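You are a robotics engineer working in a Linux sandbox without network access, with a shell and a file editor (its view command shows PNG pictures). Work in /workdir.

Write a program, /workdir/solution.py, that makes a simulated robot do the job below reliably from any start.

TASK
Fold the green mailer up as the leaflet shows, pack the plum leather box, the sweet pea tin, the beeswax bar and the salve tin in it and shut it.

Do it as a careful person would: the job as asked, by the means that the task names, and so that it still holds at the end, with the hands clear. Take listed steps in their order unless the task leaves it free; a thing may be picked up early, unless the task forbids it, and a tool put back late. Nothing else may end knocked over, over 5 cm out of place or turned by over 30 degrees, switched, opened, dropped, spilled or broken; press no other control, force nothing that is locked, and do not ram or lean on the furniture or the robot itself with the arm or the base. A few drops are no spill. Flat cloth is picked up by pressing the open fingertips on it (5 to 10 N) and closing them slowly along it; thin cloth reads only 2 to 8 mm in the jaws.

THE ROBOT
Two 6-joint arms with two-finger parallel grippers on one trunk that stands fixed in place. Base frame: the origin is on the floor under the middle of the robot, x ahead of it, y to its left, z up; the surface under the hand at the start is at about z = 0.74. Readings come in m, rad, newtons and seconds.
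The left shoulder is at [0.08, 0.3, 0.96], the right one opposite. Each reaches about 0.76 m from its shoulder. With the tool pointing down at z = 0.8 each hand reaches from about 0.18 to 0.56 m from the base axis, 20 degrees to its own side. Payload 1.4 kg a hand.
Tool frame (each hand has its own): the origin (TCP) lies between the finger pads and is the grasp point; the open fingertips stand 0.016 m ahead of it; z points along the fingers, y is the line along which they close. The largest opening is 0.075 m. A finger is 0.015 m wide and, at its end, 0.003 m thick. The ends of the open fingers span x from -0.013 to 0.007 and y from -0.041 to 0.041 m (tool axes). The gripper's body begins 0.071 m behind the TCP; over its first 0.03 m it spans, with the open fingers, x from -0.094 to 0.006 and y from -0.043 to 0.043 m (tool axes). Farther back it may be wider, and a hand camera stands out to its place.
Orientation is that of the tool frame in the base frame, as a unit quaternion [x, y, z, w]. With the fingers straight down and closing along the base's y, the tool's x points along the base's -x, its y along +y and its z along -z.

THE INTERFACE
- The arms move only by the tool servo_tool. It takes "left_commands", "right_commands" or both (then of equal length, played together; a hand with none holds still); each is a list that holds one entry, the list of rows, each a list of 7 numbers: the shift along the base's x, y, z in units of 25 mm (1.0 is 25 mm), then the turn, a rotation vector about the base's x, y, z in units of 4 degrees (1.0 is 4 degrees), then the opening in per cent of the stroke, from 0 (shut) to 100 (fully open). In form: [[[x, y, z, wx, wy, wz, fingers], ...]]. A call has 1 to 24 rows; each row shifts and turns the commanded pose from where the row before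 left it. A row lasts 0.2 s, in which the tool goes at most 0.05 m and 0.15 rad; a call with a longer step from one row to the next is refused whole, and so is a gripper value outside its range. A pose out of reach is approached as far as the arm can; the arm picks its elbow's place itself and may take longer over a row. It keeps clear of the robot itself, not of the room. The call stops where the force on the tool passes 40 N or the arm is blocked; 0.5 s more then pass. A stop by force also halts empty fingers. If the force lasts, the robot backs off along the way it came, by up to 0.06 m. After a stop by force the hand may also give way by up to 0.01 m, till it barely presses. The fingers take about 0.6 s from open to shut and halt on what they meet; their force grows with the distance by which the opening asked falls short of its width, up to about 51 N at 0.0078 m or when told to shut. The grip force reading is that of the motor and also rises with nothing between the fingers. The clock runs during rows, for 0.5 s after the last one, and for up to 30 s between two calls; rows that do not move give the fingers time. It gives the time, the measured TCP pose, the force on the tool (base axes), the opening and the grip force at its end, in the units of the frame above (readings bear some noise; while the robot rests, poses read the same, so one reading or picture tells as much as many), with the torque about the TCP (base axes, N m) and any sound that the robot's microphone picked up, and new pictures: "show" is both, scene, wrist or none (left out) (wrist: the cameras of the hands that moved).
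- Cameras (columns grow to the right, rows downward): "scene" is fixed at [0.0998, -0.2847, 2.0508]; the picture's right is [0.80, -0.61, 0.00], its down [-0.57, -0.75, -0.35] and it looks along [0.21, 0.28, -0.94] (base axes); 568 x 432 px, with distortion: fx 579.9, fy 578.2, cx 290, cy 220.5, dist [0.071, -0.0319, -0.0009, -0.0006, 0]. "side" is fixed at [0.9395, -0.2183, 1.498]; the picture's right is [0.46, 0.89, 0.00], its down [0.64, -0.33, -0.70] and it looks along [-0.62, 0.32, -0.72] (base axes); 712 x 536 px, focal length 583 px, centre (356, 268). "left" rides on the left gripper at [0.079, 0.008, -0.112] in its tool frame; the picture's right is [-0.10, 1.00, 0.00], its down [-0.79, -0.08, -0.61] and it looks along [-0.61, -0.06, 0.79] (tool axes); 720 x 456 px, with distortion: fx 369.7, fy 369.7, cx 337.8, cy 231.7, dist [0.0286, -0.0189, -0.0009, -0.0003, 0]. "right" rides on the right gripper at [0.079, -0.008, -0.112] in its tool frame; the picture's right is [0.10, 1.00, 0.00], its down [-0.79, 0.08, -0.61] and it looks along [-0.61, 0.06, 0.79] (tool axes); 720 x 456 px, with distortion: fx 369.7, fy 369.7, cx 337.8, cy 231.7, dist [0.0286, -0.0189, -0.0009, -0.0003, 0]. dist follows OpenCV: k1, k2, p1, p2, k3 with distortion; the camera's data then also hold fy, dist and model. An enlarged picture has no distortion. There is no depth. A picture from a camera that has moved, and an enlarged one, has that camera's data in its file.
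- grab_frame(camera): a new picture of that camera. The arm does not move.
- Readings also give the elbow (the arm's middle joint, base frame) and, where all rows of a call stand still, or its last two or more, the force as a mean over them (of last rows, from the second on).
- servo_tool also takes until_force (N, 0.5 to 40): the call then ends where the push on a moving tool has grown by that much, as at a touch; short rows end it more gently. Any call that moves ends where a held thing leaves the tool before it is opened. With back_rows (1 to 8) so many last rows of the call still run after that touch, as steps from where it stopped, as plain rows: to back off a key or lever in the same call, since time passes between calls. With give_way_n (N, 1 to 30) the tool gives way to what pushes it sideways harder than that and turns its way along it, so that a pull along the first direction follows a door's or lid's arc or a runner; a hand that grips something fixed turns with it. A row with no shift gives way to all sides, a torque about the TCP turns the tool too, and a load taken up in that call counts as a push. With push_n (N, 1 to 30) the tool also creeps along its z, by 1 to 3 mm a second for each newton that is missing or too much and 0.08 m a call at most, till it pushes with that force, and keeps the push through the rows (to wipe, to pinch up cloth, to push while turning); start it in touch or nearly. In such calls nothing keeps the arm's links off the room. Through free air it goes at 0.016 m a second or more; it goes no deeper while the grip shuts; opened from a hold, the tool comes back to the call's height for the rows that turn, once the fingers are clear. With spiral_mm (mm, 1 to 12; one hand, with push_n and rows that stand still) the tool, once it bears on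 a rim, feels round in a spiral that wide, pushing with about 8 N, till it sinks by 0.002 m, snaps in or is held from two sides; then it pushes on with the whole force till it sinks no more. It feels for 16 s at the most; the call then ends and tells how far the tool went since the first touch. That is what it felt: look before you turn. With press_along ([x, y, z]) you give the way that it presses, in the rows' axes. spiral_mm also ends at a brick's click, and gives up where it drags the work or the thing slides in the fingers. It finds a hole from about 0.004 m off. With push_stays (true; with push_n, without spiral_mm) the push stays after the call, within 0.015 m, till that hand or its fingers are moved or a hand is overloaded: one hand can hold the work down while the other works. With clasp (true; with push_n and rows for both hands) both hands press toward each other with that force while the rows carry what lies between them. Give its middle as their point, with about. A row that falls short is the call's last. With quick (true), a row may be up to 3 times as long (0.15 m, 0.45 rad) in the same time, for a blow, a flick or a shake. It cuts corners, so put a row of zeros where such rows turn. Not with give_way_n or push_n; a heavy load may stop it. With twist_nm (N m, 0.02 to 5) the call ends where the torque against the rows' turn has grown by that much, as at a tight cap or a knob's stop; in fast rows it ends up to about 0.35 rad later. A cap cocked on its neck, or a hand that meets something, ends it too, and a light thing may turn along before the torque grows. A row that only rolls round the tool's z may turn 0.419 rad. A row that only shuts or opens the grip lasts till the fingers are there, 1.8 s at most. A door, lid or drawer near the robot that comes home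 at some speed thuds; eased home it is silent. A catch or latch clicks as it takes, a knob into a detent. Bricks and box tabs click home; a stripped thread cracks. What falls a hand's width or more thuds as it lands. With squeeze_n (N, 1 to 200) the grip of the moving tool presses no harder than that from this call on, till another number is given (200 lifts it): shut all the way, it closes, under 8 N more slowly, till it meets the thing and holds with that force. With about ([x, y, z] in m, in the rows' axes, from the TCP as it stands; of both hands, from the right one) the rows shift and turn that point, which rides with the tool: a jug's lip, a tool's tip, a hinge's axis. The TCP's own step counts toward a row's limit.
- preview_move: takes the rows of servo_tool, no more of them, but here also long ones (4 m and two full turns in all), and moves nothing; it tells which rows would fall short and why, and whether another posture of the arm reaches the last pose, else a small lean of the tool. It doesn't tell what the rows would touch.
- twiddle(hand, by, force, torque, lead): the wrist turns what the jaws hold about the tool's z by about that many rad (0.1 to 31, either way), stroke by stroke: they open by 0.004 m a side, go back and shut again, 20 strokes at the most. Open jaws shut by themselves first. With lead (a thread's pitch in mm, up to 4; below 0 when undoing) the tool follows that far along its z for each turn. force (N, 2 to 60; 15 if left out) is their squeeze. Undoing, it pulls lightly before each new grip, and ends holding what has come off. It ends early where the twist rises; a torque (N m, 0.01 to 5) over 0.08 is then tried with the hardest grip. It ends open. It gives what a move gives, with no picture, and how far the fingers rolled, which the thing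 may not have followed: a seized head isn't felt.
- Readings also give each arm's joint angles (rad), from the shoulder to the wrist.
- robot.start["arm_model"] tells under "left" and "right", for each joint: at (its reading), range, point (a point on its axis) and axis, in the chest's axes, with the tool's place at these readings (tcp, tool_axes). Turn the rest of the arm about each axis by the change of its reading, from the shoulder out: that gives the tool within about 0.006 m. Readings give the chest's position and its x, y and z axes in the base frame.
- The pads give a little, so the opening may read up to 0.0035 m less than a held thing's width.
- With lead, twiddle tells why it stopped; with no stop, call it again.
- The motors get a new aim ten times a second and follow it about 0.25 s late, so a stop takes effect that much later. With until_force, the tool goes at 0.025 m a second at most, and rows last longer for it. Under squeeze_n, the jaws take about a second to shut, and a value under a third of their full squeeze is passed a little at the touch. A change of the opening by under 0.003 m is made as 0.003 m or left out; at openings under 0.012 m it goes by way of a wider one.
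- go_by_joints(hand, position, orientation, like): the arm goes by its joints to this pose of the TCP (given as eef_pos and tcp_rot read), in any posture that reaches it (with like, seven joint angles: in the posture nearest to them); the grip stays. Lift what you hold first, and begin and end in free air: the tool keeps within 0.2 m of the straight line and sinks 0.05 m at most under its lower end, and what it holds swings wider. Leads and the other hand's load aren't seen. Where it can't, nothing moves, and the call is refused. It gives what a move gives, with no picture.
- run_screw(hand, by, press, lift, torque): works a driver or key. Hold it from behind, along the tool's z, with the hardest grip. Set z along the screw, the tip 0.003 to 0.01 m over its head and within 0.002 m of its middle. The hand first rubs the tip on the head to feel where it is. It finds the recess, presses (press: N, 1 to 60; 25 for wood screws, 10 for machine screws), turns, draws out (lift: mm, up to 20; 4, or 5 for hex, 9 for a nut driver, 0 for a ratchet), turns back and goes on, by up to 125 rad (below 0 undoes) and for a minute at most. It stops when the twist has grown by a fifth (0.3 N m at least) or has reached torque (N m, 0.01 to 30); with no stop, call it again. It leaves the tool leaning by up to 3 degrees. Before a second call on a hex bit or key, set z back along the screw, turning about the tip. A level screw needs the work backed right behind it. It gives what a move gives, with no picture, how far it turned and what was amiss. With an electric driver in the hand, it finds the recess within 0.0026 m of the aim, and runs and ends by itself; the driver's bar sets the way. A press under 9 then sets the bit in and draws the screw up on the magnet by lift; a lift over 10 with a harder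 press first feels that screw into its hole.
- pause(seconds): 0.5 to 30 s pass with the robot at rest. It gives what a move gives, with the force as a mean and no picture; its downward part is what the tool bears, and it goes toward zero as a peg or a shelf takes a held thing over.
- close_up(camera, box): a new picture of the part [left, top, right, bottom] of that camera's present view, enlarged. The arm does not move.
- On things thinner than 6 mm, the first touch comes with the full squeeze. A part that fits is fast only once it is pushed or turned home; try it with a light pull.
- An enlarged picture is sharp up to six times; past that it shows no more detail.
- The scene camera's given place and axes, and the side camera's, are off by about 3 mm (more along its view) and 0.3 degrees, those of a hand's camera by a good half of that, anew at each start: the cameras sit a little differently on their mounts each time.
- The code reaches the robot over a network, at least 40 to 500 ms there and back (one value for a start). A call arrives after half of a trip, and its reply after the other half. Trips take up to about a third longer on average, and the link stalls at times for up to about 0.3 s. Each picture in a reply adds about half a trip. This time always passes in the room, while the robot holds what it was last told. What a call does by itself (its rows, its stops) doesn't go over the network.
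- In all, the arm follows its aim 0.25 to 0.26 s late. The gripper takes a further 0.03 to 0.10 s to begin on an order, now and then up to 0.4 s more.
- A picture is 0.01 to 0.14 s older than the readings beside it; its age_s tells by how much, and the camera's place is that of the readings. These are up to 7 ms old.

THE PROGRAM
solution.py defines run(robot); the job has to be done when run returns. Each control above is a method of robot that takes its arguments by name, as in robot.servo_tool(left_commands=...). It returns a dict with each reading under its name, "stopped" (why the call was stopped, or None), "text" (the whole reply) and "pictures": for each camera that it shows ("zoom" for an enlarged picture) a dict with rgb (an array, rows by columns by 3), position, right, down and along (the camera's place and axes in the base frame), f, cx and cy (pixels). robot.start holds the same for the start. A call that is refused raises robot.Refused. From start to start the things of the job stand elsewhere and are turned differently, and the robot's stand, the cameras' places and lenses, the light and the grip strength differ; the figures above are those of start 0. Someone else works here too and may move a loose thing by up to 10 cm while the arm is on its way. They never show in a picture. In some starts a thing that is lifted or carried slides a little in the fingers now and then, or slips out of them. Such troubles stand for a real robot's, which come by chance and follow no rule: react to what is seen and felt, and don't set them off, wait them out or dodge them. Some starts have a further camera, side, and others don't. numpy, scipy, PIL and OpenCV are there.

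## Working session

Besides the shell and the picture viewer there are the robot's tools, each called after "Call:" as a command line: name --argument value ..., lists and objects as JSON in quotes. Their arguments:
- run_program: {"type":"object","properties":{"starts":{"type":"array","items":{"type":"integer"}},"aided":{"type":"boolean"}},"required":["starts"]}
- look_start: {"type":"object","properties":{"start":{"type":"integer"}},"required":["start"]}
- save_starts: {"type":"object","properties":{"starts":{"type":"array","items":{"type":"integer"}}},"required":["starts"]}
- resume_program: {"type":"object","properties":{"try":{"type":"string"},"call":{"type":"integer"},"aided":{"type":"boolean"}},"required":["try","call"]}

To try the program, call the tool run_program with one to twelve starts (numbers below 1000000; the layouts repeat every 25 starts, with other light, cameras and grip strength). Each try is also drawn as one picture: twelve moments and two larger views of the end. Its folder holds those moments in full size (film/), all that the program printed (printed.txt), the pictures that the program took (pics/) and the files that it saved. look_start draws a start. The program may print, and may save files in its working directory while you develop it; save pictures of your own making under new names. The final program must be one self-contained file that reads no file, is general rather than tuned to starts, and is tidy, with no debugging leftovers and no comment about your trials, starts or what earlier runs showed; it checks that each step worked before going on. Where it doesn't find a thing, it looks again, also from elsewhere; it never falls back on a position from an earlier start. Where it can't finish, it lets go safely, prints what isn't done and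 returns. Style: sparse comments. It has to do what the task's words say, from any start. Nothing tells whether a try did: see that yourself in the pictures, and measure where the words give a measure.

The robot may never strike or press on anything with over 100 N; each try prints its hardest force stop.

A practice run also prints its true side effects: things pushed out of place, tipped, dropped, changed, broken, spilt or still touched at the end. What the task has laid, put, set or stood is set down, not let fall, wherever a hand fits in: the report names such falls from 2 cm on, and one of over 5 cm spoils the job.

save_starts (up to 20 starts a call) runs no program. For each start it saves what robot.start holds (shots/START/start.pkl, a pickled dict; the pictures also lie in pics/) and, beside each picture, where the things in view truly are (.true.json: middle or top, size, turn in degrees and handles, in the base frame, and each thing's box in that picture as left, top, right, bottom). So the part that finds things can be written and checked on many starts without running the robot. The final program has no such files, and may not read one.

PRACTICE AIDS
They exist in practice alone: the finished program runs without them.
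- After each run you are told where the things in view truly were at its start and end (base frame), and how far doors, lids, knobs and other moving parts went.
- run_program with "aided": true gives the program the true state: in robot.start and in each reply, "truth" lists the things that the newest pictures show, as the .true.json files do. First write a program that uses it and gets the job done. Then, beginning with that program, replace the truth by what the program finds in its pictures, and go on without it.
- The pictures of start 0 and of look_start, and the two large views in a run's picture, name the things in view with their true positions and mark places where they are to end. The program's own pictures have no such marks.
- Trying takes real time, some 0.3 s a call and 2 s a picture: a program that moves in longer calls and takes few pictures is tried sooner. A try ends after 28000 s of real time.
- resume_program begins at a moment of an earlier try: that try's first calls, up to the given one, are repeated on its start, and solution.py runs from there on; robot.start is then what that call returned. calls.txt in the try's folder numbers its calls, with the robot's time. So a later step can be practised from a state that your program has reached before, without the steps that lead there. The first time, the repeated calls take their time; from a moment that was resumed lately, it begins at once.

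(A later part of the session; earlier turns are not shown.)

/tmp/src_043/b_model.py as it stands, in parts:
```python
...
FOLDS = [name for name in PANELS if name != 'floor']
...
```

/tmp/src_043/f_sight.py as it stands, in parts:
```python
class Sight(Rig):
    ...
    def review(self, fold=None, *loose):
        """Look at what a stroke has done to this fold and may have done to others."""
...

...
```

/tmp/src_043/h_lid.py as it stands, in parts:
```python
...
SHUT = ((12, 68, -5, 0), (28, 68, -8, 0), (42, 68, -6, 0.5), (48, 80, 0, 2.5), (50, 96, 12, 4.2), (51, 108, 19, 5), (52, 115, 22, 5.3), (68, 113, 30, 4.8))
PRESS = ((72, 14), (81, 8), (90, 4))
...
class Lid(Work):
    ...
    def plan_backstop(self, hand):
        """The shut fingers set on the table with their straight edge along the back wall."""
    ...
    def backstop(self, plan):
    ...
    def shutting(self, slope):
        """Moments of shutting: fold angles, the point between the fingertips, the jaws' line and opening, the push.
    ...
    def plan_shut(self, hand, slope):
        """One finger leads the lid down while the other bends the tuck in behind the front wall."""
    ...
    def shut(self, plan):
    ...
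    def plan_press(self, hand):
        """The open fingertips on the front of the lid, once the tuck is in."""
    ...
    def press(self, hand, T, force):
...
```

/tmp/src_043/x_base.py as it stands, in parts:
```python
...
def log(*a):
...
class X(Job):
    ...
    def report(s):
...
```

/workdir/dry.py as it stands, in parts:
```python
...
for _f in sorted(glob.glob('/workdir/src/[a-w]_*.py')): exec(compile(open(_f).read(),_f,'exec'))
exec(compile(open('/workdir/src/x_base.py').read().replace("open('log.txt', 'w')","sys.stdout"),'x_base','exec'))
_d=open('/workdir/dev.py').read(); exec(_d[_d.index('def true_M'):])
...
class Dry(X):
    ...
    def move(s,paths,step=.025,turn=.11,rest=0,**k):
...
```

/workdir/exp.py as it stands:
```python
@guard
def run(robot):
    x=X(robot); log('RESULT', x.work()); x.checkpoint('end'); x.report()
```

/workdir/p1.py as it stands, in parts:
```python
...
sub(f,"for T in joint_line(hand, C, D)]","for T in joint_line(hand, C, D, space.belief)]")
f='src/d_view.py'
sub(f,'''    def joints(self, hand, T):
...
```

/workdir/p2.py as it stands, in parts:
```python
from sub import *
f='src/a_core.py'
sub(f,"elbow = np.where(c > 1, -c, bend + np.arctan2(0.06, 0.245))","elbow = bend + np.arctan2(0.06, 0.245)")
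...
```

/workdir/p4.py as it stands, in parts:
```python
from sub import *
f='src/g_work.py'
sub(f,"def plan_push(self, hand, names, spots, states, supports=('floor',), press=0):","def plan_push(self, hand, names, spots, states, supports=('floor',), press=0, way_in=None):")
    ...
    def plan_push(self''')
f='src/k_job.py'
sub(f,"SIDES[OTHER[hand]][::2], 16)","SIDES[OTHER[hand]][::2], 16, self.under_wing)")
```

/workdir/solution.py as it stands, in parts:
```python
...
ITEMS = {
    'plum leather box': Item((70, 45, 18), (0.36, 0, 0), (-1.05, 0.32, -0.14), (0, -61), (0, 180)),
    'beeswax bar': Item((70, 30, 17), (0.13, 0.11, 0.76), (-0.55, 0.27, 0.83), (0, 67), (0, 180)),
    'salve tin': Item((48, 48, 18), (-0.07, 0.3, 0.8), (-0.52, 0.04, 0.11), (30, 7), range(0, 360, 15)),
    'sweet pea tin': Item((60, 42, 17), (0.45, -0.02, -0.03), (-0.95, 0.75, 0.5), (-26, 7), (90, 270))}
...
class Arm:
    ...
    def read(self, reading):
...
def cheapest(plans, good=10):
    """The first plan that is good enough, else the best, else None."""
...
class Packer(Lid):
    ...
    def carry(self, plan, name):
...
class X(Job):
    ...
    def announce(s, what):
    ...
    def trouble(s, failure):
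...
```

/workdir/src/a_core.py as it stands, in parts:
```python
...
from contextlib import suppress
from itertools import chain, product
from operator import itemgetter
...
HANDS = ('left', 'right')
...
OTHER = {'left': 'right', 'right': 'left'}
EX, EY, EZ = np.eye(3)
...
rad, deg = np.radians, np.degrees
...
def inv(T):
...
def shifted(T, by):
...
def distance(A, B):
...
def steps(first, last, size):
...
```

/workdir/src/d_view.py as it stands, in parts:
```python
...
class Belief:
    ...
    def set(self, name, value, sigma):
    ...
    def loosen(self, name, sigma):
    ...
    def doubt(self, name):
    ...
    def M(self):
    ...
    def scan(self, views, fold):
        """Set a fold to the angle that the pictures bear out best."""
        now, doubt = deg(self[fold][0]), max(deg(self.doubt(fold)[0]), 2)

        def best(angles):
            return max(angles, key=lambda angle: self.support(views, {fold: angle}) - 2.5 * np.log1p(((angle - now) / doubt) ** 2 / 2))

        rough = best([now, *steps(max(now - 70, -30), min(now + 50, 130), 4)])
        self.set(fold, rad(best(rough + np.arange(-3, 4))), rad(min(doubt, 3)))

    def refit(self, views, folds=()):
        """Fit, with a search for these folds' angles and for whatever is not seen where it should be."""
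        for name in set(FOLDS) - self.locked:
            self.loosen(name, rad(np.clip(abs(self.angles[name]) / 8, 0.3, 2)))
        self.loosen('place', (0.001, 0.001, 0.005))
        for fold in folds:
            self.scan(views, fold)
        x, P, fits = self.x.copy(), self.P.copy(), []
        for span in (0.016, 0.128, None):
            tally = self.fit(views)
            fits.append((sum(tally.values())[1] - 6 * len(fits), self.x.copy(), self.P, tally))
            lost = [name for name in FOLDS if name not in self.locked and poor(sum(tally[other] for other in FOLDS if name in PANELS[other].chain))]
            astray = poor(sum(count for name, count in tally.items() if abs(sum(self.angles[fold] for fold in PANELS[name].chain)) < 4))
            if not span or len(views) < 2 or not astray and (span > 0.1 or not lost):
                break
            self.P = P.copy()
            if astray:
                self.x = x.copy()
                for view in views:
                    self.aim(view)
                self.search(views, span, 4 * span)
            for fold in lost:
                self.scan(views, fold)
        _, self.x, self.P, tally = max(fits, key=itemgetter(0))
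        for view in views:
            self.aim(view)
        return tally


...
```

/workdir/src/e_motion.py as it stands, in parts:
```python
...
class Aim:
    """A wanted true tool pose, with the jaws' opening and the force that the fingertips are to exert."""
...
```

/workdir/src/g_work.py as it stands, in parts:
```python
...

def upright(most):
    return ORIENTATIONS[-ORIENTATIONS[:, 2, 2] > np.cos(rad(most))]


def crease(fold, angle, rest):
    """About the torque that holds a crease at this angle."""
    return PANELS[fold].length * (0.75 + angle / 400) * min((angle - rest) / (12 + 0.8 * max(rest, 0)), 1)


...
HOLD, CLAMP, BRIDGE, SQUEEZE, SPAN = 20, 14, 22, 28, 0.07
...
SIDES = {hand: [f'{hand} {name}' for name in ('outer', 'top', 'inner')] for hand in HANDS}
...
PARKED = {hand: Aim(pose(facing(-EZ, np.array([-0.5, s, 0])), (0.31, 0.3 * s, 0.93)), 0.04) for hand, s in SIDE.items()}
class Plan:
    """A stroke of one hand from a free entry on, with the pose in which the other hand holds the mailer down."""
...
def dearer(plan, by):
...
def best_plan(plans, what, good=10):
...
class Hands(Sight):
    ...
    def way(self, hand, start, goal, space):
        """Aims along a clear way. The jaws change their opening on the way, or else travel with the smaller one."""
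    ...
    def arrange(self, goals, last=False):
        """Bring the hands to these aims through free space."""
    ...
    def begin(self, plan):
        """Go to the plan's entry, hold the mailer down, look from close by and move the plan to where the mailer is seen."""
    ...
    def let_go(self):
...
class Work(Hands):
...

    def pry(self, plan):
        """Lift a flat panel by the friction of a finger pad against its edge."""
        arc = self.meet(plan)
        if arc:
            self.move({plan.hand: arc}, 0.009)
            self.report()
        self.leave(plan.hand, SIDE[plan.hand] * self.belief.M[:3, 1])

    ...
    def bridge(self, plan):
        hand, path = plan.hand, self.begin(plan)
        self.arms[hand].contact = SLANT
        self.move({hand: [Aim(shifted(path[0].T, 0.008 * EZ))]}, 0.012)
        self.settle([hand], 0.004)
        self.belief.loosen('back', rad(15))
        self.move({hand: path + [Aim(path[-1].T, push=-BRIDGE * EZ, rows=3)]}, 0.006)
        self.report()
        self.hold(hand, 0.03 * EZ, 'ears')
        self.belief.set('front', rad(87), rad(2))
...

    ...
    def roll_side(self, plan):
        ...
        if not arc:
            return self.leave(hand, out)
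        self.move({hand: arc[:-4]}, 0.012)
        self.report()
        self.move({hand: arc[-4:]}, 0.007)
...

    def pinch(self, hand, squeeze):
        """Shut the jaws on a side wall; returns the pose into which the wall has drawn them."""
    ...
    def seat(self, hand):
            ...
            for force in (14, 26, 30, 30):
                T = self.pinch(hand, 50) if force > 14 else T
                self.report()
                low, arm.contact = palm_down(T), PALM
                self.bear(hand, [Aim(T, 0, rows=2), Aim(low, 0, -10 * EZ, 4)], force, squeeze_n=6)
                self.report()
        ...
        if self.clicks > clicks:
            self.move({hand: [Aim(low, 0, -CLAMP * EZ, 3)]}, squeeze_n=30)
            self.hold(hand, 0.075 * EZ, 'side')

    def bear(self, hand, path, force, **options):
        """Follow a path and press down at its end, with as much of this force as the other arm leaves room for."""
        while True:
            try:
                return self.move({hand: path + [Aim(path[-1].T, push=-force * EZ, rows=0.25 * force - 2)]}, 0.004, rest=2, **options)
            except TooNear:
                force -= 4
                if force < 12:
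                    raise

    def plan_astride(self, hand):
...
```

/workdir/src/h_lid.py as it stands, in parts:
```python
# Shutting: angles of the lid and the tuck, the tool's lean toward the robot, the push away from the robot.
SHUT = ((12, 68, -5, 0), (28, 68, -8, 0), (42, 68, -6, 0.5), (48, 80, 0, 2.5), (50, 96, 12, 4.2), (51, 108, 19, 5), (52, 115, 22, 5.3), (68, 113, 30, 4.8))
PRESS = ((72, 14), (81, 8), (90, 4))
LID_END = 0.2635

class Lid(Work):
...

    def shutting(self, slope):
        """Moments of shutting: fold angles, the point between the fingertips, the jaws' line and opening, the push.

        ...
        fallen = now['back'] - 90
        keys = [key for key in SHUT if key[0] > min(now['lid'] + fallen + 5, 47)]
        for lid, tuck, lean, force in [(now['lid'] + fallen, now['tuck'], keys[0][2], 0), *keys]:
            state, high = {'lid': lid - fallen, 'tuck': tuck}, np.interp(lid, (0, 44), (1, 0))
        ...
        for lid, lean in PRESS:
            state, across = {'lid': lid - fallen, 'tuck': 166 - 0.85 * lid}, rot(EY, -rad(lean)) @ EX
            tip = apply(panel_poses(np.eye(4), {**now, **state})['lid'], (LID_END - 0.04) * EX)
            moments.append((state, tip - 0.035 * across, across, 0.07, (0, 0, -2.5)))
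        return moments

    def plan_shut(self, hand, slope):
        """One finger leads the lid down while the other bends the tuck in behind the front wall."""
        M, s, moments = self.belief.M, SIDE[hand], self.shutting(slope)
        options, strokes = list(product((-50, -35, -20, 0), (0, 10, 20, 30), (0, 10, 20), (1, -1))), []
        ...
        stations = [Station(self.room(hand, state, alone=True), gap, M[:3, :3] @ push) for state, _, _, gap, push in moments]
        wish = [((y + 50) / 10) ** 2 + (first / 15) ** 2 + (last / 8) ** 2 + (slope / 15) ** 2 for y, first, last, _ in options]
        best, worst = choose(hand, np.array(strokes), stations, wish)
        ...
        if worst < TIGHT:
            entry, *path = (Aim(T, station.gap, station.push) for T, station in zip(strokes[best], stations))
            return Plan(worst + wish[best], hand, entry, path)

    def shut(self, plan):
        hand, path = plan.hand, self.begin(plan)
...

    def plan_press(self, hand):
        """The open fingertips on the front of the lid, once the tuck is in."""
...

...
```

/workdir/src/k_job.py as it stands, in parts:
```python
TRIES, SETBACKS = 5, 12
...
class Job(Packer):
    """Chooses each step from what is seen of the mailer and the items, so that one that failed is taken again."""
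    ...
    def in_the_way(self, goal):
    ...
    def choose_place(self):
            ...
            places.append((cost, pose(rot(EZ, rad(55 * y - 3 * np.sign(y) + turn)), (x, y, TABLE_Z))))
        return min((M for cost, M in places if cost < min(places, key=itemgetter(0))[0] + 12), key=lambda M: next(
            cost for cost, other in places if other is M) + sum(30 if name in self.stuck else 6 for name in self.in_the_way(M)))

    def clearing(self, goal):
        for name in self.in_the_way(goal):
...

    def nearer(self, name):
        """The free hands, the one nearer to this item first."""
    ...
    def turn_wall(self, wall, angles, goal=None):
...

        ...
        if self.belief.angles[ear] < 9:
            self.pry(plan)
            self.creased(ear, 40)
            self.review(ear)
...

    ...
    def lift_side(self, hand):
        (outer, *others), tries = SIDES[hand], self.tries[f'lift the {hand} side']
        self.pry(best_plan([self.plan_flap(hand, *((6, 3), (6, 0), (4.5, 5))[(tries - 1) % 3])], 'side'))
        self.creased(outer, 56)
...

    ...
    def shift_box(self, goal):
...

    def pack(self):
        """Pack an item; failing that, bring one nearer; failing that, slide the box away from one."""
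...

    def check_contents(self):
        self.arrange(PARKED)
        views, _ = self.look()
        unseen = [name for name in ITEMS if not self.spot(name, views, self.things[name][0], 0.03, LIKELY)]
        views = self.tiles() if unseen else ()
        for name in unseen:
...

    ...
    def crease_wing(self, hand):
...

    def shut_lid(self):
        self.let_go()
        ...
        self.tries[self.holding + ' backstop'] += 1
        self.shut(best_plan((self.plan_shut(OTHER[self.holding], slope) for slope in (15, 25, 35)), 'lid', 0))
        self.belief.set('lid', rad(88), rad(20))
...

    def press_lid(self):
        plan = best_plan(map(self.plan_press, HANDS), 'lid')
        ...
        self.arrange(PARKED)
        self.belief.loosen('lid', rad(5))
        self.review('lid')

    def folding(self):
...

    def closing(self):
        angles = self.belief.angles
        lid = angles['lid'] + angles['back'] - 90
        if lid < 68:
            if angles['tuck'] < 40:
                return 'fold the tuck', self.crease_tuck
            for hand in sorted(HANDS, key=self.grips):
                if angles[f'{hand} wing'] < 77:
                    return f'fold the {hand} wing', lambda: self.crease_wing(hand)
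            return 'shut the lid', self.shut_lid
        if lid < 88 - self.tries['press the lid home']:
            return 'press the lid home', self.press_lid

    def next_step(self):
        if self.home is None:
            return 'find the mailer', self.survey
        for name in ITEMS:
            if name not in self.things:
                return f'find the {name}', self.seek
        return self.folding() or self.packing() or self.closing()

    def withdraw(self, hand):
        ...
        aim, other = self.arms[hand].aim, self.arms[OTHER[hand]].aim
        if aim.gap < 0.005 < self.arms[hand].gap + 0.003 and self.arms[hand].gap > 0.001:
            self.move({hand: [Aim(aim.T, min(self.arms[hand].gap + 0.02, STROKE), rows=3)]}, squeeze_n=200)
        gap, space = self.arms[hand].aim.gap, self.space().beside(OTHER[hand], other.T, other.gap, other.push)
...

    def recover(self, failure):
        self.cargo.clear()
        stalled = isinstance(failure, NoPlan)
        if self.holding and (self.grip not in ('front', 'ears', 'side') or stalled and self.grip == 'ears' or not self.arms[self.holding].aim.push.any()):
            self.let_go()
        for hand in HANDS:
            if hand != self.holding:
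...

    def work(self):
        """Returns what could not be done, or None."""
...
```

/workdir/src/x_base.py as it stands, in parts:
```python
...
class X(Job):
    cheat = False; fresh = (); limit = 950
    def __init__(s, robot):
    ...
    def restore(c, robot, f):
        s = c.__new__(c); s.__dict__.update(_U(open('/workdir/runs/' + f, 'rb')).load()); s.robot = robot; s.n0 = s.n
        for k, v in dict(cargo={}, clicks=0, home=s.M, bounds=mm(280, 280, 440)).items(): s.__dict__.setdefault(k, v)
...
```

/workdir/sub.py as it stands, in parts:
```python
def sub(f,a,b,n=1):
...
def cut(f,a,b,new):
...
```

```bash
cd /workdir; cat > /tmp/e3.py <<'EOF'
import sys; sys.path.insert(0,'/workdir')
from sub import *
f='src/g_work.py'
cut(f,"def upright(most):","def crease(","")
sub(f,'''                T = self.pinch(hand, 50) if force > 14 else T
''','''                T = self.pinch(hand, 50) if force > 14 else T
                if arm.gap < 0.005:
                    break
''')
sub(f,'''with as much of this force as the other arm leaves room for."""
        while True:
            try:
                return self.move({hand: path + [Aim(path[-1].T, push=-force * EZ, rows=0.25 * force - 2)]}, 0.004, rest=2, **options)
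            except TooNear:
                force -= 4
                if force < 12:
                    raise
''','''with as much of this force as the robot allows."""
        for force in range(force, 9, -4):
            with suppress(TooNear, Stopped):
                return self.move({hand: path + [Aim(path[-1].T, push=-force * EZ, rows=max(0.25 * force - 2, 1))]}, 0.004, rest=2, **options)
''')
sub(f,'''            self.move({hand: [Aim(low, 0, -CLAMP * EZ, 3)]}, squeeze_n=30)
''','''            self.bear(hand, [Aim(low, 0, -8 * EZ, 2)], CLAMP, squeeze_n=30)
''')
sub(f,'''        hand, path = plan.hand, self.begin(plan)
        self.move({hand: path[:1]}, 0.008)
        self.move({hand: path[1:]}, 0.014)
        self.report()
        fold, angle = next(iter(plan.states[-1].items()))
''','''        hand, path = plan.hand, self.begin(plan)
        fold, angle = next(iter(plan.states[-1].items()))
        self.move({hand: path[:1]}, 0.008)
        self.belief.loosen(fold, rad(30))
        self.move({hand: path[1:]}, 0.014)
        self.report()
''')
sub(f,'''        if arc:
            self.move({plan.hand: arc}, 0.009)
''','''        if arc:
            self.belief.loosen(fold, rad(15))
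            self.move({plan.hand: arc}, 0.009)
''')
sub(f,"def pry(self, plan):","def pry(self, plan, fold):")
sub(f,'''        self.move({hand: arc[:-4]}, 0.012)
''','''        for fold in SIDES[hand]:
            self.belief.loosen(fold, rad(25))
        self.move({hand: arc[:-4]}, 0.012)
''')
f='src/d_view.py'
sub(f,'''        rough = best([now, *steps(max(now - 70, -30), min(now + 50, 130), 4)])
''','''        most = 90 if fold == 'lid' else 130
        rough = best([min(now, most), *steps(max(now - 70, -30), min(now + max(50, 4 * doubt), most), 4)])
''')
sub(f,'''        for fold in folds:
            self.scan(views, fold)
        x, P, fits''','''        for fold in FOLDS:
            if fold in folds or len(views) > 1 and self.doubt(fold) > rad(12):
                self.scan(views, fold)
        x, P, fits''')
sub(f,'''        _, self.x, self.P, tally = max(fits, key=itemgetter(0))
''','''        _, self.x, self.P, tally = max(fits, key=itemgetter(0))
        self['lid'][:] = min(self['lid'][0], rad(92))
''')
f='src/k_job.py'
sub(f,"            self.pry(plan)\n","            self.pry(plan, ear)\n")
sub(f,"[(tries - 1) % 3])], 'side'))","[(tries - 1) % 3])], 'side'), outer)")
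cut(f,"    def shut_lid(self):","    def press_lid(",'''    def lower_lid(self, tucking):
        """Lead the lid down, with the tuck outside at first, since a lid that isn't creased pushes the hand off its way."""
        if self.grip != 'back':
            self.let_go()
            self.backstop(best_plan((dearer(self.plan_backstop(hand), 10 * self.tries[hand + ' backstop']) for hand in HANDS), 'back wall', 0))
            self.tries[self.holding + ' backstop'] += 1
        self.shut(best_plan((self.plan_shut(OTHER[self.holding], slope, tucking) for slope in (15, 25, 35)), 'lid', 0))
        self.belief.set('lid', rad(88 if tucking else 52), rad(20))
        self.belief.set('tuck', rad(90 if tucking else 52), rad(15))
        self.review()
        if tucking:
            self.stand_back()

    def stand_back(self):
        self.arrange(PARKED)
        self.belief.loosen('tuck', rad(15))
        self.review('lid')

''')
sub(f,'''        self.arrange(PARKED)
        self.belief.loosen('lid', rad(5))
        self.review('lid')
''','''        self.belief.loosen('lid', rad(5))
        self.stand_back()
''')
cut(f,"    def closing(self):","    def next_step(",'''    def closing(self):
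        angles = self.belief.angles
        lid = angles['lid'] + angles['back'] - 90
        if lid < 35 or not self.tries['crease the lid'] + self.tries['shut the lid']:
            if angles['tuck'] < 46 - 6 * self.tries['fold the tuck']:
                return 'fold the tuck', self.crease_tuck
            for hand in sorted(HANDS, key=self.grips):
                if angles[f'{hand} wing'] < 77:
                    return f'fold the {hand} wing', lambda: self.crease_wing(hand)
        if lid < 35:
            return 'crease the lid', lambda: self.lower_lid(False)
        if lid < 68:
            return 'shut the lid', lambda: self.lower_lid(True)
        if self.holding or any(distance(arm.aim.T, PARKED[hand].T)[0] > 0.02 for hand, arm in self.arms.items()):
            return 'take the hands away', self.stand_back
        if lid < 88 - self.tries['press the lid home']:
            return 'press the lid home', self.press_lid

''')
sub(f,'''        stalled = isinstance(failure, NoPlan)
''','''        stalled = isinstance(failure, NoPlan)
        if any(self.belief.doubt(fold) > rad(12) for fold in FOLDS):
            self.review()
''')
f='src/h_lid.py'
sub(f,'''SHUT = ((12, 68, -5, 0), (28, 68, -8, 0), (42, 68, -6, 0.5), (48, 80, 0, 2.5), (50, 96, 12, 4.2), (51, 108, 19, 5), (52, 115, 22, 5.3), (68, 113, 30, 4.8))
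''','''LOWER = ((12, 68, -5, 0), (28, 68, -8, 0), (42, 68, -6, 0))
TUCK_IN = ((48, 80, 0, 1.8), (50, 96, 12, 3.1), (51, 108, 19, 3.7), (52, 115, 22, 4), (68, 113, 30, 3.5))
''')
sub(f,"    def shutting(self, slope):","    def shutting(self, slope, tucking):")
sub(f,"        keys = [key for key in SHUT if key[0] > min(now['lid'] + fallen + 5, 47)]\n","        keys = [key for key in LOWER if key[0] > now['lid'] + fallen + 5] + [*TUCK_IN] * tucking\n")
sub(f,"{'lid': lid - fallen, 'tuck': 166 - 0.85 * lid}","{'lid': lid - fallen, 'tuck': 166 - 0.85 * lid if tucking else now['tuck']}")
sub(f,'''            moments.append((state, tip - 0.035 * across, across, 0.07, (0, 0, -2.5)))
        return moments
''','''            moments.append((state, tip - 0.035 * across, across, 0.07, (0, 0, -2.5)))
        state, middle, across, gap, _ = moments[-1]
        return moments + [(state, middle, across, gap, (0, 0, -LID_PRESS)), (state, middle + 0.09 * EZ, across, gap, (0, 0, 0))]
''')
sub(f,"LID_END = 0.2635","LID_END, LID_PRESS = 0.2635, 12")
sub(f,"def plan_shut(self, hand, slope):","def plan_shut(self, hand, slope, tucking):")
sub(f,"self.shutting(slope)","self.shutting(slope, tucking)")
sub(f,"wish = [((y + 50) / 10) ** 2","wish = [((y + 35) / 10) ** 2")
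sub(f,'''            entry, *path = (Aim(T, station.gap, station.push) for T, station in zip(strokes[best], stations))
            return Plan(worst + wish[best], hand, entry, path)
''','''            entry, *path, _, _ = (Aim(T, station.gap, station.push) for T, station in zip(strokes[best], stations))
            return Plan(worst + wish[best], hand, entry, path)
''')
cut(f,"    def shut(self, plan):","    def plan_press(",'''    def shut(self, plan, tucking):
        hand, path = plan.hand, self.begin(plan)
        lower, pressing = path[:-len(PRESS)], path[-len(PRESS):]
        self.move({hand: [Aim(shifted(path[0].T, 0.012 * EZ), path[0].gap)]}, 0.012)
        for fold in ('lid', 'tuck'):
            self.belief.loosen(fold, rad(30))
        if tucking:
            self.move({hand: lower[:-4]}, 0.008, 0.06)
            self.report()
            self.insist(hand, lower[-4:])
        self.move({hand: pressing if tucking else path}, 0.008, 0.06)
        self.report()
        self.press(hand, path[-1].T, LID_PRESS)

    def insist(self, hand, path):
        """Follow a path aim by aim, each time making up for what the hand has been pushed off it."""
        lead = np.zeros(3)
        for k, aim in enumerate(path + path[-1:] * 2):
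            self.move({hand: [Aim(shifted(aim.T, lead), aim.gap, aim.push)]}, 0.006, 0.05)
            miss = (aim.T - self.arms[hand].T)[:3, 3]
            lead = np.clip(lead + 0.8 * miss, -0.02, 0.02)
            log('      lead', (lead @ self.belief.M[:3, :3] * 1000).round(1))
            self.report()
            if k >= len(path) - 1 and miss[2] > -0.005:
                return

''')
sub('src/k_job.py',"for slope in (15, 25, 35)), 'lid', 0))","for slope in (15, 25, 35)), 'lid', 0), tucking)")
sub('src/x_base.py',"limit = 950","limit = 1200")
EOF
python3 /tmp/e3.py; cat src/i_pack.py; ./mk.sh exp.py; (python3 dry.py "range(0,25,2)" 0 0.002 > dry_a.txt 2>&1 &) ; (python3 dry.py "range(1,25,2)" 0 0.002 > dry_b.txt 2>&1 &)
```

```text
LATTICE = np.array(list(product(steps(-1, 1, 0.7), (-1, 0, 1), (-1, 1))))
LEANS = np.arange(0, 56, 5)
GRASPS = np.array([by_tip(rot(EY, -a) @ DOWN, mm(0, 0, -5 + 7 * np.cos(a) + 6 * np.sin(a)), mm(0, 0, 9)) for a in rad(LEANS)])
CARRY = 14
SURE, LIKELY = 0.57, 0.47
BOX_PLACE = pose(p=(0.41, 0, TABLE_Z))
BUILT = {'floor': BOX_PLACE, **{name: 90 for name in FOLDS if 'lid' not in PANELS[name].chain}}
# What the blank sweeps when it is dragged, and where the fingers pry at it: middle x, half length, half width.
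SWEPT, PRYING = ((0, 68, 250), (-100, 34, 167), (85, 18, 167)), ((0, 40, 270), (-96, 22, 195))


class Packer(Lid):
    """Finding the items, picking them up and setting them down."""

    def tiles(self):
        parts = [((x, y, TABLE_Z), (0.15, 0.2)) for x, y in product((0.32, 0.58), (0.32, -0.32))] + [((0.43, 0, TABLE_Z), (0.24, 0.13))]
        return [view for part in parts for view in self.zooms(*part)]

    def vantages(self):
        """Sets of views of the table, with the free hands in one place after another."""
        yield self.tiles()
        for x, y, turn in ((0.31, 0.3, 63), (0.42, 0.2, 0), (0.3, 0.42, 20), (0.4, 0.16, 100)):
            with suppress(Failure):
                self.arrange({hand: Aim(pose(rot(EZ, -s * rad(turn)) @ DOWN, (x, s * y, 0.96)), SPAN) for hand, s in SIDE.items() if not self.grips(hand)})
            yield [self.grab(hand) for hand in HANDS] + self.tiles()

    def seek(self, views=()):
        """Search the table for the items whose places are not known."""
        best = {name: [(0, None)] for name in ITEMS if name not in self.things}
        for views in chain([views], self.vantages()):
            for name in [name for name in best if name not in self.things and views]:
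                around = pose(p=(0.45, 0, TABLE_Z + ITEMS[name].half[2]))
                score, T = max((self.sighting(name, view, around, (0.3, 0.53)) for view in views), key=itemgetter(0))
                found = [(score, T)]
                if 0.3 < score < SURE + 0.05:
                    found += [self.sighting(name, view, T, 0.02) for view in self.zooms(T[:3, 3], 0.06)]
                log('   seek', name, [(round(float(score), 2), self.item_error(name, T)) for score, T in found])
                best[name] = [max(best[name] + found, key=itemgetter(0))]
                if best[name][0][0] > SURE:
                    self.record(name, best[name][0][1])
            if len(self.things) == len(ITEMS):
                return
        for name, ((score, T),) in best.items():
            if score > LIKELY:
                self.record(name, T)

    def crowding(self, points, goal):
        """How far these points lie from the blank's way to the goal, and from where the fingers will pry at it."""
        places = [(between(self.belief.M, goal, share), SWEPT) for share in steps(0, 1, 0.25)] + [(goal, PRYING)]
        return np.min([box_distance(points, M @ pose(p=mm(x, 0, 0)), mm(*half, 200)) for M, zones in places for x, *half in zones], 0)

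    def plan_carry(self, hand, name, targets, turns, swings=(0,)):
        """The best grasp with which an item gets to one of the targets: pairs of a pose, y along the jaws, and its drawback."""
        item, space = ITEMS[name], self.room(hand, None, [name], True)
        width = max(map(item.width, turns))

        def costs(gap, *poses):
            return sum(space.cost(hand, T.reshape(-1, 4, 4), min(gap, STROKE)).reshape(T.shape[:2]) for T in poses)

        options = list(product(turns, swings))
        picks = np.array([self.things[name][0] @ pose(rot(EZ, rad(turn + swing))) @ GRASPS for turn, swing in options])
        taking = costs(width + 0.022, picks, picks @ pose(p=-0.06 * EZ), pose(p=0.05 * EZ) @ picks) + [[(swing / 5) ** 2] for _, swing in options]
        places = np.array([T @ GRASPS for T, _ in targets])
        above = pose(p=0.095 * EZ - 0.03 * places[..., :3, 2] * (1, 1, 0)) @ places
        setting = costs(width + 0.008, places, above) + [[dislike] for _, dislike in targets]
        total = taking[:, None] + setting + (LEANS / 30) ** 2 + np.abs(self.belief.links(hand, picks)[:, None] - self.belief.links(hand, above)).max(-1)
        i, j, lean = np.unravel_index(total.argmin(), total.shape)
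        log('   carry', hand, name, round(total.min()), options[i], LEANS[lean], round(taking[i, lean]), round(setting[j, lean]), j)
        if total.min() < TIGHT:
            turn, swing = options[i]
            plan = Plan(total.min(), hand, Aim(picks[i, lean] @ pose(p=-0.06 * EZ), min(item.width(turn) + 0.024, STROKE)), [above[j, lean], places[j, lean]])
            plan.pick, plan.grasp = (pose(rot(EZ, rad(turn + a))) @ GRASPS[lean] for a in (swing, 0))
            plan.width, plan.boxed = item.width(turn), False
            return plan

    def plan_pack(self, hand, name):
        item, targets = ITEMS[name], []
        half = np.array([item.width(item.turns[0] + 90), item.width(item.turns[0]), 2 * item.half[2]]) / 2
        for swing, pitch, tilt in product((0, -7, 7), (0, -9, 9), (0, 5, 10) if abs(item.place[1]) > 0.03 else (0,)):
            R = rot(EX, np.sign(item.place[1]) * rad(tilt)) @ rot(EY, rad(pitch)) @ rot(EZ, rad(swing))
            targets.append((self.belief.M @ pose(R, item.place + (CARD + np.abs(R[2]) @ half) * EZ), (swing / 3) ** 2 + (pitch / 3) ** 2 + (tilt / 6) ** 2))
        plan = self.plan_carry(hand, name, targets, item.turns, (0,) if item.round else (0, -8, 8))
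        if plan:
            plan.boxed = True
        return plan

    def plan_fetch(self, hand, name, goal=None):
        """A way to bring an item to a free spot from which it can be packed: beside the box, or clear of the blank's way to a goal."""
        item, s = ITEMS[name], SIDE[hand]
        spots = np.array([(x, self.home[1] + s * y, TABLE_Z + item.half[2])
                          for x in steps(max(self.edge + 0.05, 0.28), 0.6, 0.02) for y in steps(0.08, 0.33 - 0.02 * s, 0.02)])
        room = np.min([box_distance(spots, *box) for box in self.space(None, [name]).boxes], 0)
        clear = box_distance(spots, self.belief.M, mm(100, 170, 200)) > 0 if goal is None else self.crowding(spots, goal) > 0.048
        spots = spots[clear & (room > 0.058)]
        if not len(spots):
            return None
        ready = np.concatenate([pose(rot(EZ, rad(turn)), spots) for turn in range(-60, 61, 30)])
        later, gap = self.room(hand, None if goal is None else BUILT, [name], True), min(item.width(item.turns[0]) + 0.022, STROKE)
        tight = sum(later.cost(hand, ready @ GRASPS[5] @ pose(p=-back * EZ), gap, 0.004) for back in (0, 0.06))
        dislikes = np.minimum(tight, 200 if goal is None else 30) + (np.linalg.norm(ready[:, :2, 3] - (0.4, 0.27 * s), axis=1) / 0.05) ** 2
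        plans = []
        for offsets in ((0,), (90, -90)):
            turns = [turn + offsets[0] for turn in item.turns]
            if item.width(turns[0]) < 0.065 and not (item.round and plans):
                targets = [(ready[k] @ pose(rot(EZ, rad(offset))), dislikes[k]) for k in np.argsort(dislikes)[:24:2] for offset in offsets]
                plans.append(self.plan_carry(hand, name, targets, turns, (0,) if item.round else (0, -9, 9, -18, 18)))
        return cheapest(plans, 0)

    def refind(self, name, hand):
        """Look for an item round its last place, from the hand that hovers there."""
        T, view = self.things[name][0], self.grab(hand)
        self.tries['see the ' + name] += 1
        if not (self.spot(name, chain([view], self.zooms(T[:3, 3], 0.15)), T, 0.13, LIKELY)
                or self.spot(name, [view], T, 0.008, 0.52 - 0.12 * self.tries['see the ' + name])):
            del self.things[name]
            raise Failure(f'the {name} is not where it was')
        shift, turn = distance(T, self.things[name][0])
        if shift > 0.014 or turn > rad(12) and not ITEMS[name].round:
            raise Failure(f'the {name} has moved')

    def carry(self, plan, name):
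        hand, arm, item = plan.hand, self.arms[plan.hand], ITEMS[name]
        self.alone(hand, plan.entry)
        self.refind(name, hand)
        T = self.things[name][0] @ plan.pick
        self.move({hand: [Aim(T @ pose(p=-0.028 * EZ))]}, 0.012)
        self.settle([hand], 0.003)
        self.move({hand: [Aim(T)]}, 0.008)
        self.move({hand: [Aim(T, 0)]}, rest=1, squeeze_n=CARRY)
        if abs(arm.gap + 0.001 - plan.width) > 0.005:
            self.move({hand: [Aim(T, plan.entry.gap, rows=3), Aim(T @ pose(p=-0.06 * EZ))]}, 0.015, squeeze_n=200)
            raise Failure(f'the grip missed the {name}')
        del self.things[name]
        self.dropped.add(name)
        before, (above, place) = self.belief.M, plan.path
        self.move({hand: [Aim(shifted(T, 0.01 * EZ), rows=2), Aim(shifted(T, 0.05 * EZ))]}, 0.015, carrying=True)
        self.cargo[hand] = apply(inv(plan.grasp), LATTICE * item.half)
        try:
            self.arrange({hand: Aim(above, 0)})
            if plan.boxed:
                self.glance(hand)
                above, place = (self.belief.M @ inv(before) @ T for T in plan.path)
                if distance(above, plan.path[0])[0] > 0.012:
                    self.arrange({hand: Aim(above, 0)})
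        except Failure:
            if arm.gap > plan.width - 0.008:
                self.arrange({hand: Aim(shifted(T, 0.05 * EZ), 0)})
                self.set_down(plan, name, shifted(T, 0.05 * EZ), T)
            raise
        self.set_down(plan, name, above, place)

    def set_down(self, plan, name, above, place):
        hand = plan.hand
        self.cargo.clear()
        self.move({hand: [Aim(between(above, place, 0.1), rows=2), Aim(between(above, place, 0.72))]}, 0.012, carrying=True)
        self.settle([hand], 0.0025)
        if self.arms[hand].gap < plan.width - 0.008:
            raise Failure(f'the {name} has slipped out')
        self.move({hand: [Aim(shifted(place, 0.004 * EZ)), Aim(place, push=-1.5 * EZ, rows=2)]}, 0.006)
        self.move({hand: [Aim(place, plan.width + 0.008, rows=3), Aim(place, rows=1), Aim(between(above, place, 0.7), rows=3), Aim(above)]}, 0.018, squeeze_n=200)
        T = place @ inv(plan.grasp)
        self.record(name, pose(rot(EZ, heading(T)), T[:3, 3]))
        self.dropped.discard(name)
```

```bash
cd /workdir; cat src/e_items.py; python3 -c "import pyflakes; print('pyflakes')"; grep -n "log(" src/[a-w]_*.py | grep -v "np.log" | cut -c1-120
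```

```text
class Item:
    """Size, tones of the top and the sides, the place in the box, and the turns of the jaws with which it is put there."""

    def __init__(self, size, top, side, place, turns):
        self.half, self.place, self.turns, self.round = mm(*size) / 2, mm(*place, 0), turns, size[0] == size[1]
        self.top, self.side = np.float32(top), np.float32(side)
        a, b, h = self.half
        if self.round:
            normals = np.array([rot(EZ, turn) @ EX for turn in rad(np.arange(0, 360, 18))])
            rim = a * normals + h * EZ
        else:
            half = [((x, b, h), EY) for x in np.linspace(-0.8, 0.8, 6) * a] + [((a, y, h), EX) for y in np.linspace(-0.7, 0.7, 4) * b]
            rim, normals = (np.r_[part, np.multiply(part, (-1, -1, 1))] for part in zip(*half))
        self.rim, self.normals = np.float32(rim), np.float32(normals)

    def width(self, turn):
        return 2 * self.half[int(turn % 180 == 0)]

    def likeness(self, view, poses, flipped, play):
        """How much of the picture's variation round each pose the item's faces explain, up to 1."""
        T = np.float32(inv(view.T) @ poses).transpose(0, 2, 1)
        blur = np.clip(T[:, 3:, 2:3] * float(1.5 / view.f[0]), 0.0012, 0.004)
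        near = np.maximum(blur, play)
        rim, out, down = self.rim @ T[:, :3, :3] + T[:, 3:, :3], self.normals @ T[:, :3, :3], -2 * float(self.half[2]) * T[:, 2:3, :3]
        front = -(rim * out).sum(-1) / np.linalg.norm(rim, axis=-1)
        inset, top = (0, self.side) if flipped else (0.003 * self.round, self.top)
        foot = np.where(front[..., None] > 0, rim + down, rim - inset * out)
        wide = np.clip(front * 0.007 / blur[:, 0], 0, 1)
        faces = (([rim - (inset + depth) * out for depth in (near, 0.0055, 0.008)], 1, top, (-0.8, 0.3)),
                 ([rim + share * down for share in (0.4, 0.7)], np.minimum(2 * wide, 1), np.tile(wide, 2)[..., None] * self.side, (-0.5, 0.5)),
                 ([foot + depth * out for depth in (near, 0.007)], 1, None, None))
        tones, weights, errors, unseen = [], [], [], 0
        for rings, weight, want, light in faces:
            X = np.concatenate(rings, 1)
            uv = view.pixels(X)
            tone, seen = view.sample(view.tone, uv), view.shows(uv, True) & (X[..., 2] > 0.03)
            weight = np.tile(weight * np.ones_like(front), len(rings))
            w, unseen = weight * seen, unseen + (weight * ~seen).sum(1)
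            want = mean(tone, w) if want is None else lit(want, mean(tone - want, w), light, view.camera in HANDS)
            tones.append(tone)
            weights.append(w)
            errors.append(unlike(tone, want))
        tone, w, error = (np.concatenate(part, 1) for part in (tones, weights, errors))
        total = unlike(tone, mean(tone, w))
        return (w * (total - error)).sum(1) / ((w * total).sum(1) + 1.5 + 0.2 * unseen)

    def locate(self, view, around, span, flipped=False, taken=()):
        """The likeness of the likeliest pose in the plane of this one and within this span of it, and that pose."""
        grid = np.stack(np.meshgrid(*(steps(-half, half, 0.007) for half in np.broadcast_to(span, 2))), -1)
        X = apply(around, np.dstack([grid, np.full(grid.shape[:2], self.half[2])]))
        uv = view.project(X)
        seen = view.shows(uv, True) & (view.depth(X) > 0.05)
        for T, half in taken:
            seen &= box_distance(X, T, half) > 0.012
        tone = view.sample(view.tone, uv)
        near = unlike(cv2.blur(tone, (2, 2)) * (0.4, 1, 1), self.top * (0.4, 0.9, 0.9)) < 0.25
        busy = (cv2.blur(tone ** 2, (9, 9)) - cv2.blur(tone, (9, 9)) ** 2) @ TONE_WEIGHTS > 0.007
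        grid = grid[seen & (near | flipped) & (busy | (len(grid) < 12))]
        tries = np.array([(x, y, turn) for x, y in grid for turn in rad([0] if self.round else np.arange(-80, 90, 20))])
        if not len(tries):
            return 0, around

        def poses(tries):
            return around @ pose(Rot.from_rotvec(tries[:, 2:] * EZ).as_matrix(), tries * (1, 1, 0))

        def scores(tries, play):
            return np.concatenate([self.likeness(view, poses(tries[k:k + 2000]), flipped, play) for k in range(0, len(tries), 2000)])

        score, best = scores(tries, 0.004), []
        for _ in range(8):
            best.append(tries[score.argmax()].copy())
            score[(np.linalg.norm(tries[:, :2] - best[-1][:2], axis=1) < 0.016) & (np.cos(2 * (tries[:, 2] - best[-1][2])) > 0)] = -9
        best, moves = np.array(best), np.array(list(product((0, -1, 1), repeat=3))) * (1, 1, 30 * (not self.round))
        for step in (0.004, 0.003, 0.002, 0.0014, 0.001, 0.0006, 0.0004):
            tries = best[:, None] + step * moves
            score = scores(tries.reshape(-1, 3), step).reshape(len(best), -1)
            best = tries[np.arange(len(best)), score.argmax(1)]
        return score.max(), poses(best)[score.max(1).argmax()]


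def mean(values, weights):
    return (weights[:, None] @ values) / (weights.sum(1)[:, None, None] + 1e-6)


def lit(tone, change, light, sheen):
    """A tone as light and sheen can alter it toward this change."""
    colour = tone * np.float32([0, 1, 1])
    fade = np.clip((change * colour).sum(-1, keepdims=True) / ((colour ** 2).sum(-1, keepdims=True) + 0.01), -0.4 * sheen, 0)
    return tone + np.clip(change, *light) * np.float32(EX) + fade * colour


def unlike(a, b):
    square = (a - b) ** 2 @ TONE_WEIGHTS
    return square / (1 + square / 0.8)


TONE_WEIGHTS = np.float32([1, 9, 3])
ITEMS = {
    'plum leather box': Item((70, 45, 18), (0.36, 0, 0), (-1.05, 0.32, -0.14), (0, -61), (0, 180)),
    'beeswax bar': Item((70, 30, 17), (0.13, 0.11, 0.76), (-0.55, 0.27, 0.83), (0, 67), (0, 180)),
    'salve tin': Item((48, 48, 18), (-0.07, 0.3, 0.8), (-0.52, 0.04, 0.11), (30, 7), range(0, 360, 15)),
    'sweet pea tin': Item((60, 42, 17), (0.45, -0.02, -0.03), (-0.95, 0.75, 0.5), (-26, 7), (90, 270))}
src/f_sight.py:78:            log('   spot', name, view.camera, round(float(score), 2), self.item_error(name, T))
src/g_work.py:213:        log('   plan', hand, round(cost), round(tight), round(drawback, 1), (apply(inv(self.belief.M),
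src/g_work.py:263:        log('   slide', hand, np.round(costs))
src/g_work.py:315:        log('   across', hand, round(worst), round(wish[best], 1), str(list(product(places, signs, lea
src/g_work.py:332:        log('   miss', (miss @ self.belief.M[:3, :3] * 1000).round(1))
src/g_work.py:369:        log('   grip', hand, round(worst), best)
src/g_work.py:402:        log('   bridge', hand, round(worst), options[best])
src/g_work.py:521:        log('   astride', hand, round(worst), options[best])
src/g_work.py:548:        log('   hoist', hand, wall, round(max(state[wall] for state in states)), round(worst), options
src/g_work.py:604:                log('   steer', hand, worst)
src/h_lid.py:25:        log('   tuck', hand, round(worst), options[best])
src/h_lid.py:59:        log('   wing', hand, round(worst), options[best])
src/h_lid.py:83:        log('   backstop', hand, round(worst), options[best])
src/h_lid.py:128:        log('   shut', hand, slope, round(worst), options[best], [round(1000 * station.gap) for station
src/h_lid.py:154:            log('      lead', (lead @ self.belief.M[:3, :3] * 1000).round(1))
src/i_pack.py:39:                log('   seek', name, [(round(float(score), 2), self.item_error(name, T)) for score, T i
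src/i_pack.py:70:        log('   carry', hand, name, round(total.min()), options[i], LEANS[lean], round(taking[i, lean])Traceback (most recent call last):
  File "<string>", line 1, in <module>
    import pyflakes; print('pyflakes')
    ^^^^^^^^^^^^^^^
ModuleNotFoundError: No module named 'pyflakes'
```

```bash
cd /workdir; cat > /tmp/e4.py <<'EOF'
import sys; sys.path.insert(0,'/workdir')
from sub import *
f='src/k_job.py'
cut(f,"        return min((M for cost, M in places if cost <","    def clearing(",'''        least = min(cost for cost, _ in places)
        places = [(cost + sum(30 if name in self.stuck else 6 for name in self.in_the_way(M)), M) for cost, M in places if cost < least + 12]
        return min(places, key=itemgetter(0))[1]

''')
cut(f,"    def pack(self):","    def check_contents(",'''    def packing_plans(self, names):
        """Plans that pack an item, then those that bring one nearer, then those that pack one with the farther hand."""
        for planner, extra, which in ((self.plan_pack, 0, 0), (self.plan_fetch, 25, 0), (self.plan_pack, 0, 1)):
            for name in names:
                plan = dearer(planner(self.nearer(name)[which], name), extra + 40 * bool(extra) * self.tries['fetch ' + name])
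                if plan:
                    plan.item = name
                    yield plan
                    if plan.cost < 30 + extra:
                        return

    def pack(self):
        """Carry an item; where no hand can get at one, slide the box away from it."""
        self.let_go()
        names, M = [name for name in ITEMS if name not in self.packed], self.belief.M
        plan = cheapest(self.packing_plans(names), 0)
        if plan:
            self.tries['fetch ' + plan.item] += not plan.boxed
            self.checked = False
            return self.carry(plan, plan.item)
        T = inv(M) @ self.things[names[0]][0]
        if np.all(np.abs(T[:2, 3]) < (0.06, 0.1)):
            self.packed[names[0]] = T
        else:
            self.shift_box(shifted(M, -0.04 * np.sign(T[1, 3]) * EY))

''')
sub(f,"        if aim.gap < 0.005 < self.arms[hand].gap + 0.003 and self.arms[hand].gap > 0.001:\n","        if aim.gap < 0.005 and self.arms[hand].gap > 0.002:\n")
cut(f,"    def work(self):",None,'''    def give_up(self):
        for step in (self.let_go, *(partial(self.withdraw, hand) for hand in HANDS), partial(self.arrange, PARKED)):
            with suppress(Exception):
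                step()

    def work(self):
        """Returns the step that could not be done, or None."""
        setbacks = 0
        for what, step in iter(self.next_step, None):
            setbacks += self.tries[what] > 0
            self.tries[what] += 1
            if self.tries[what] > TRIES or setbacks > SETBACKS:
                self.give_up()
                return what
            self.announce(what)
            try:
                step()
            except Exception as failure:
                print(f'Could not {what} at this try: {failure}')
                self.trouble(failure)
                with suppress(Exception):
                    self.recover(failure)
''')
sub('src/a_core.py',"from itertools import","from functools import partial\nfrom itertools import")
open('/workdir/src/z_run.txt','w').write('''

def run(robot):
    job = Job(robot)
    undone = job.work()
    if undone:
        print(f'Not done: could not {undone}, nor go on from there; {len(job.packed)} of the {len(ITEMS)} items are packed.')
    else:
        print('The mailer is folded, packed and shut.')
''')
open('/workdir/mkfinal.py','w').write('''import glob,re,ast,py_compile
text='"""Folds the green mailer, packs the four items in it and shuts it."""\\n'+''.join(open(f).read() for f in sorted(glob.glob('/workdir/src/[a-w]_*.py')))+open('/workdir/src/z_run.txt').read()
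text=''.join(l for l in text.splitlines(True) if not re.match(r'\\s*(log\\(|self\\.report\\(\\)|self\\.announce\\(|self\\.trouble\\()',l))
open('/workdir/solution.py','w').write(text); py_compile.compile('/workdir/solution.py',doraise=True)
tree=ast.parse(text); import collections,builtins
words=collections.Counter(re.findall(r'[A-Za-z_]\\w*',text))
print('used once:',[w for n in ast.walk(tree) for w in ([n.name] if isinstance(n,(ast.FunctionDef,ast.ClassDef)) else [n.id] if isinstance(n,ast.Name) and not hasattr(builtins,n.id) else [n.asname or n.name] if isinstance(n,ast.alias) else []) if words[w]==1])
print(len(text.splitlines()),'lines')
''')
EOF
python3 /tmp/e4.py; python3 mkfinal.py; ./mk.sh exp.py; cat dry_a.txt dry_b.txt
```

```text
used once: ['run', '__getitem__']
2598 lines
0 None t=613 cpu=34 ['pack item 3 of 4', 'pack item 4 of 4', 'press the lid home']
1 None t=615 cpu=45 ['move the beeswax bar aside', 'move the salve tin aside', 'press the lid home']
```

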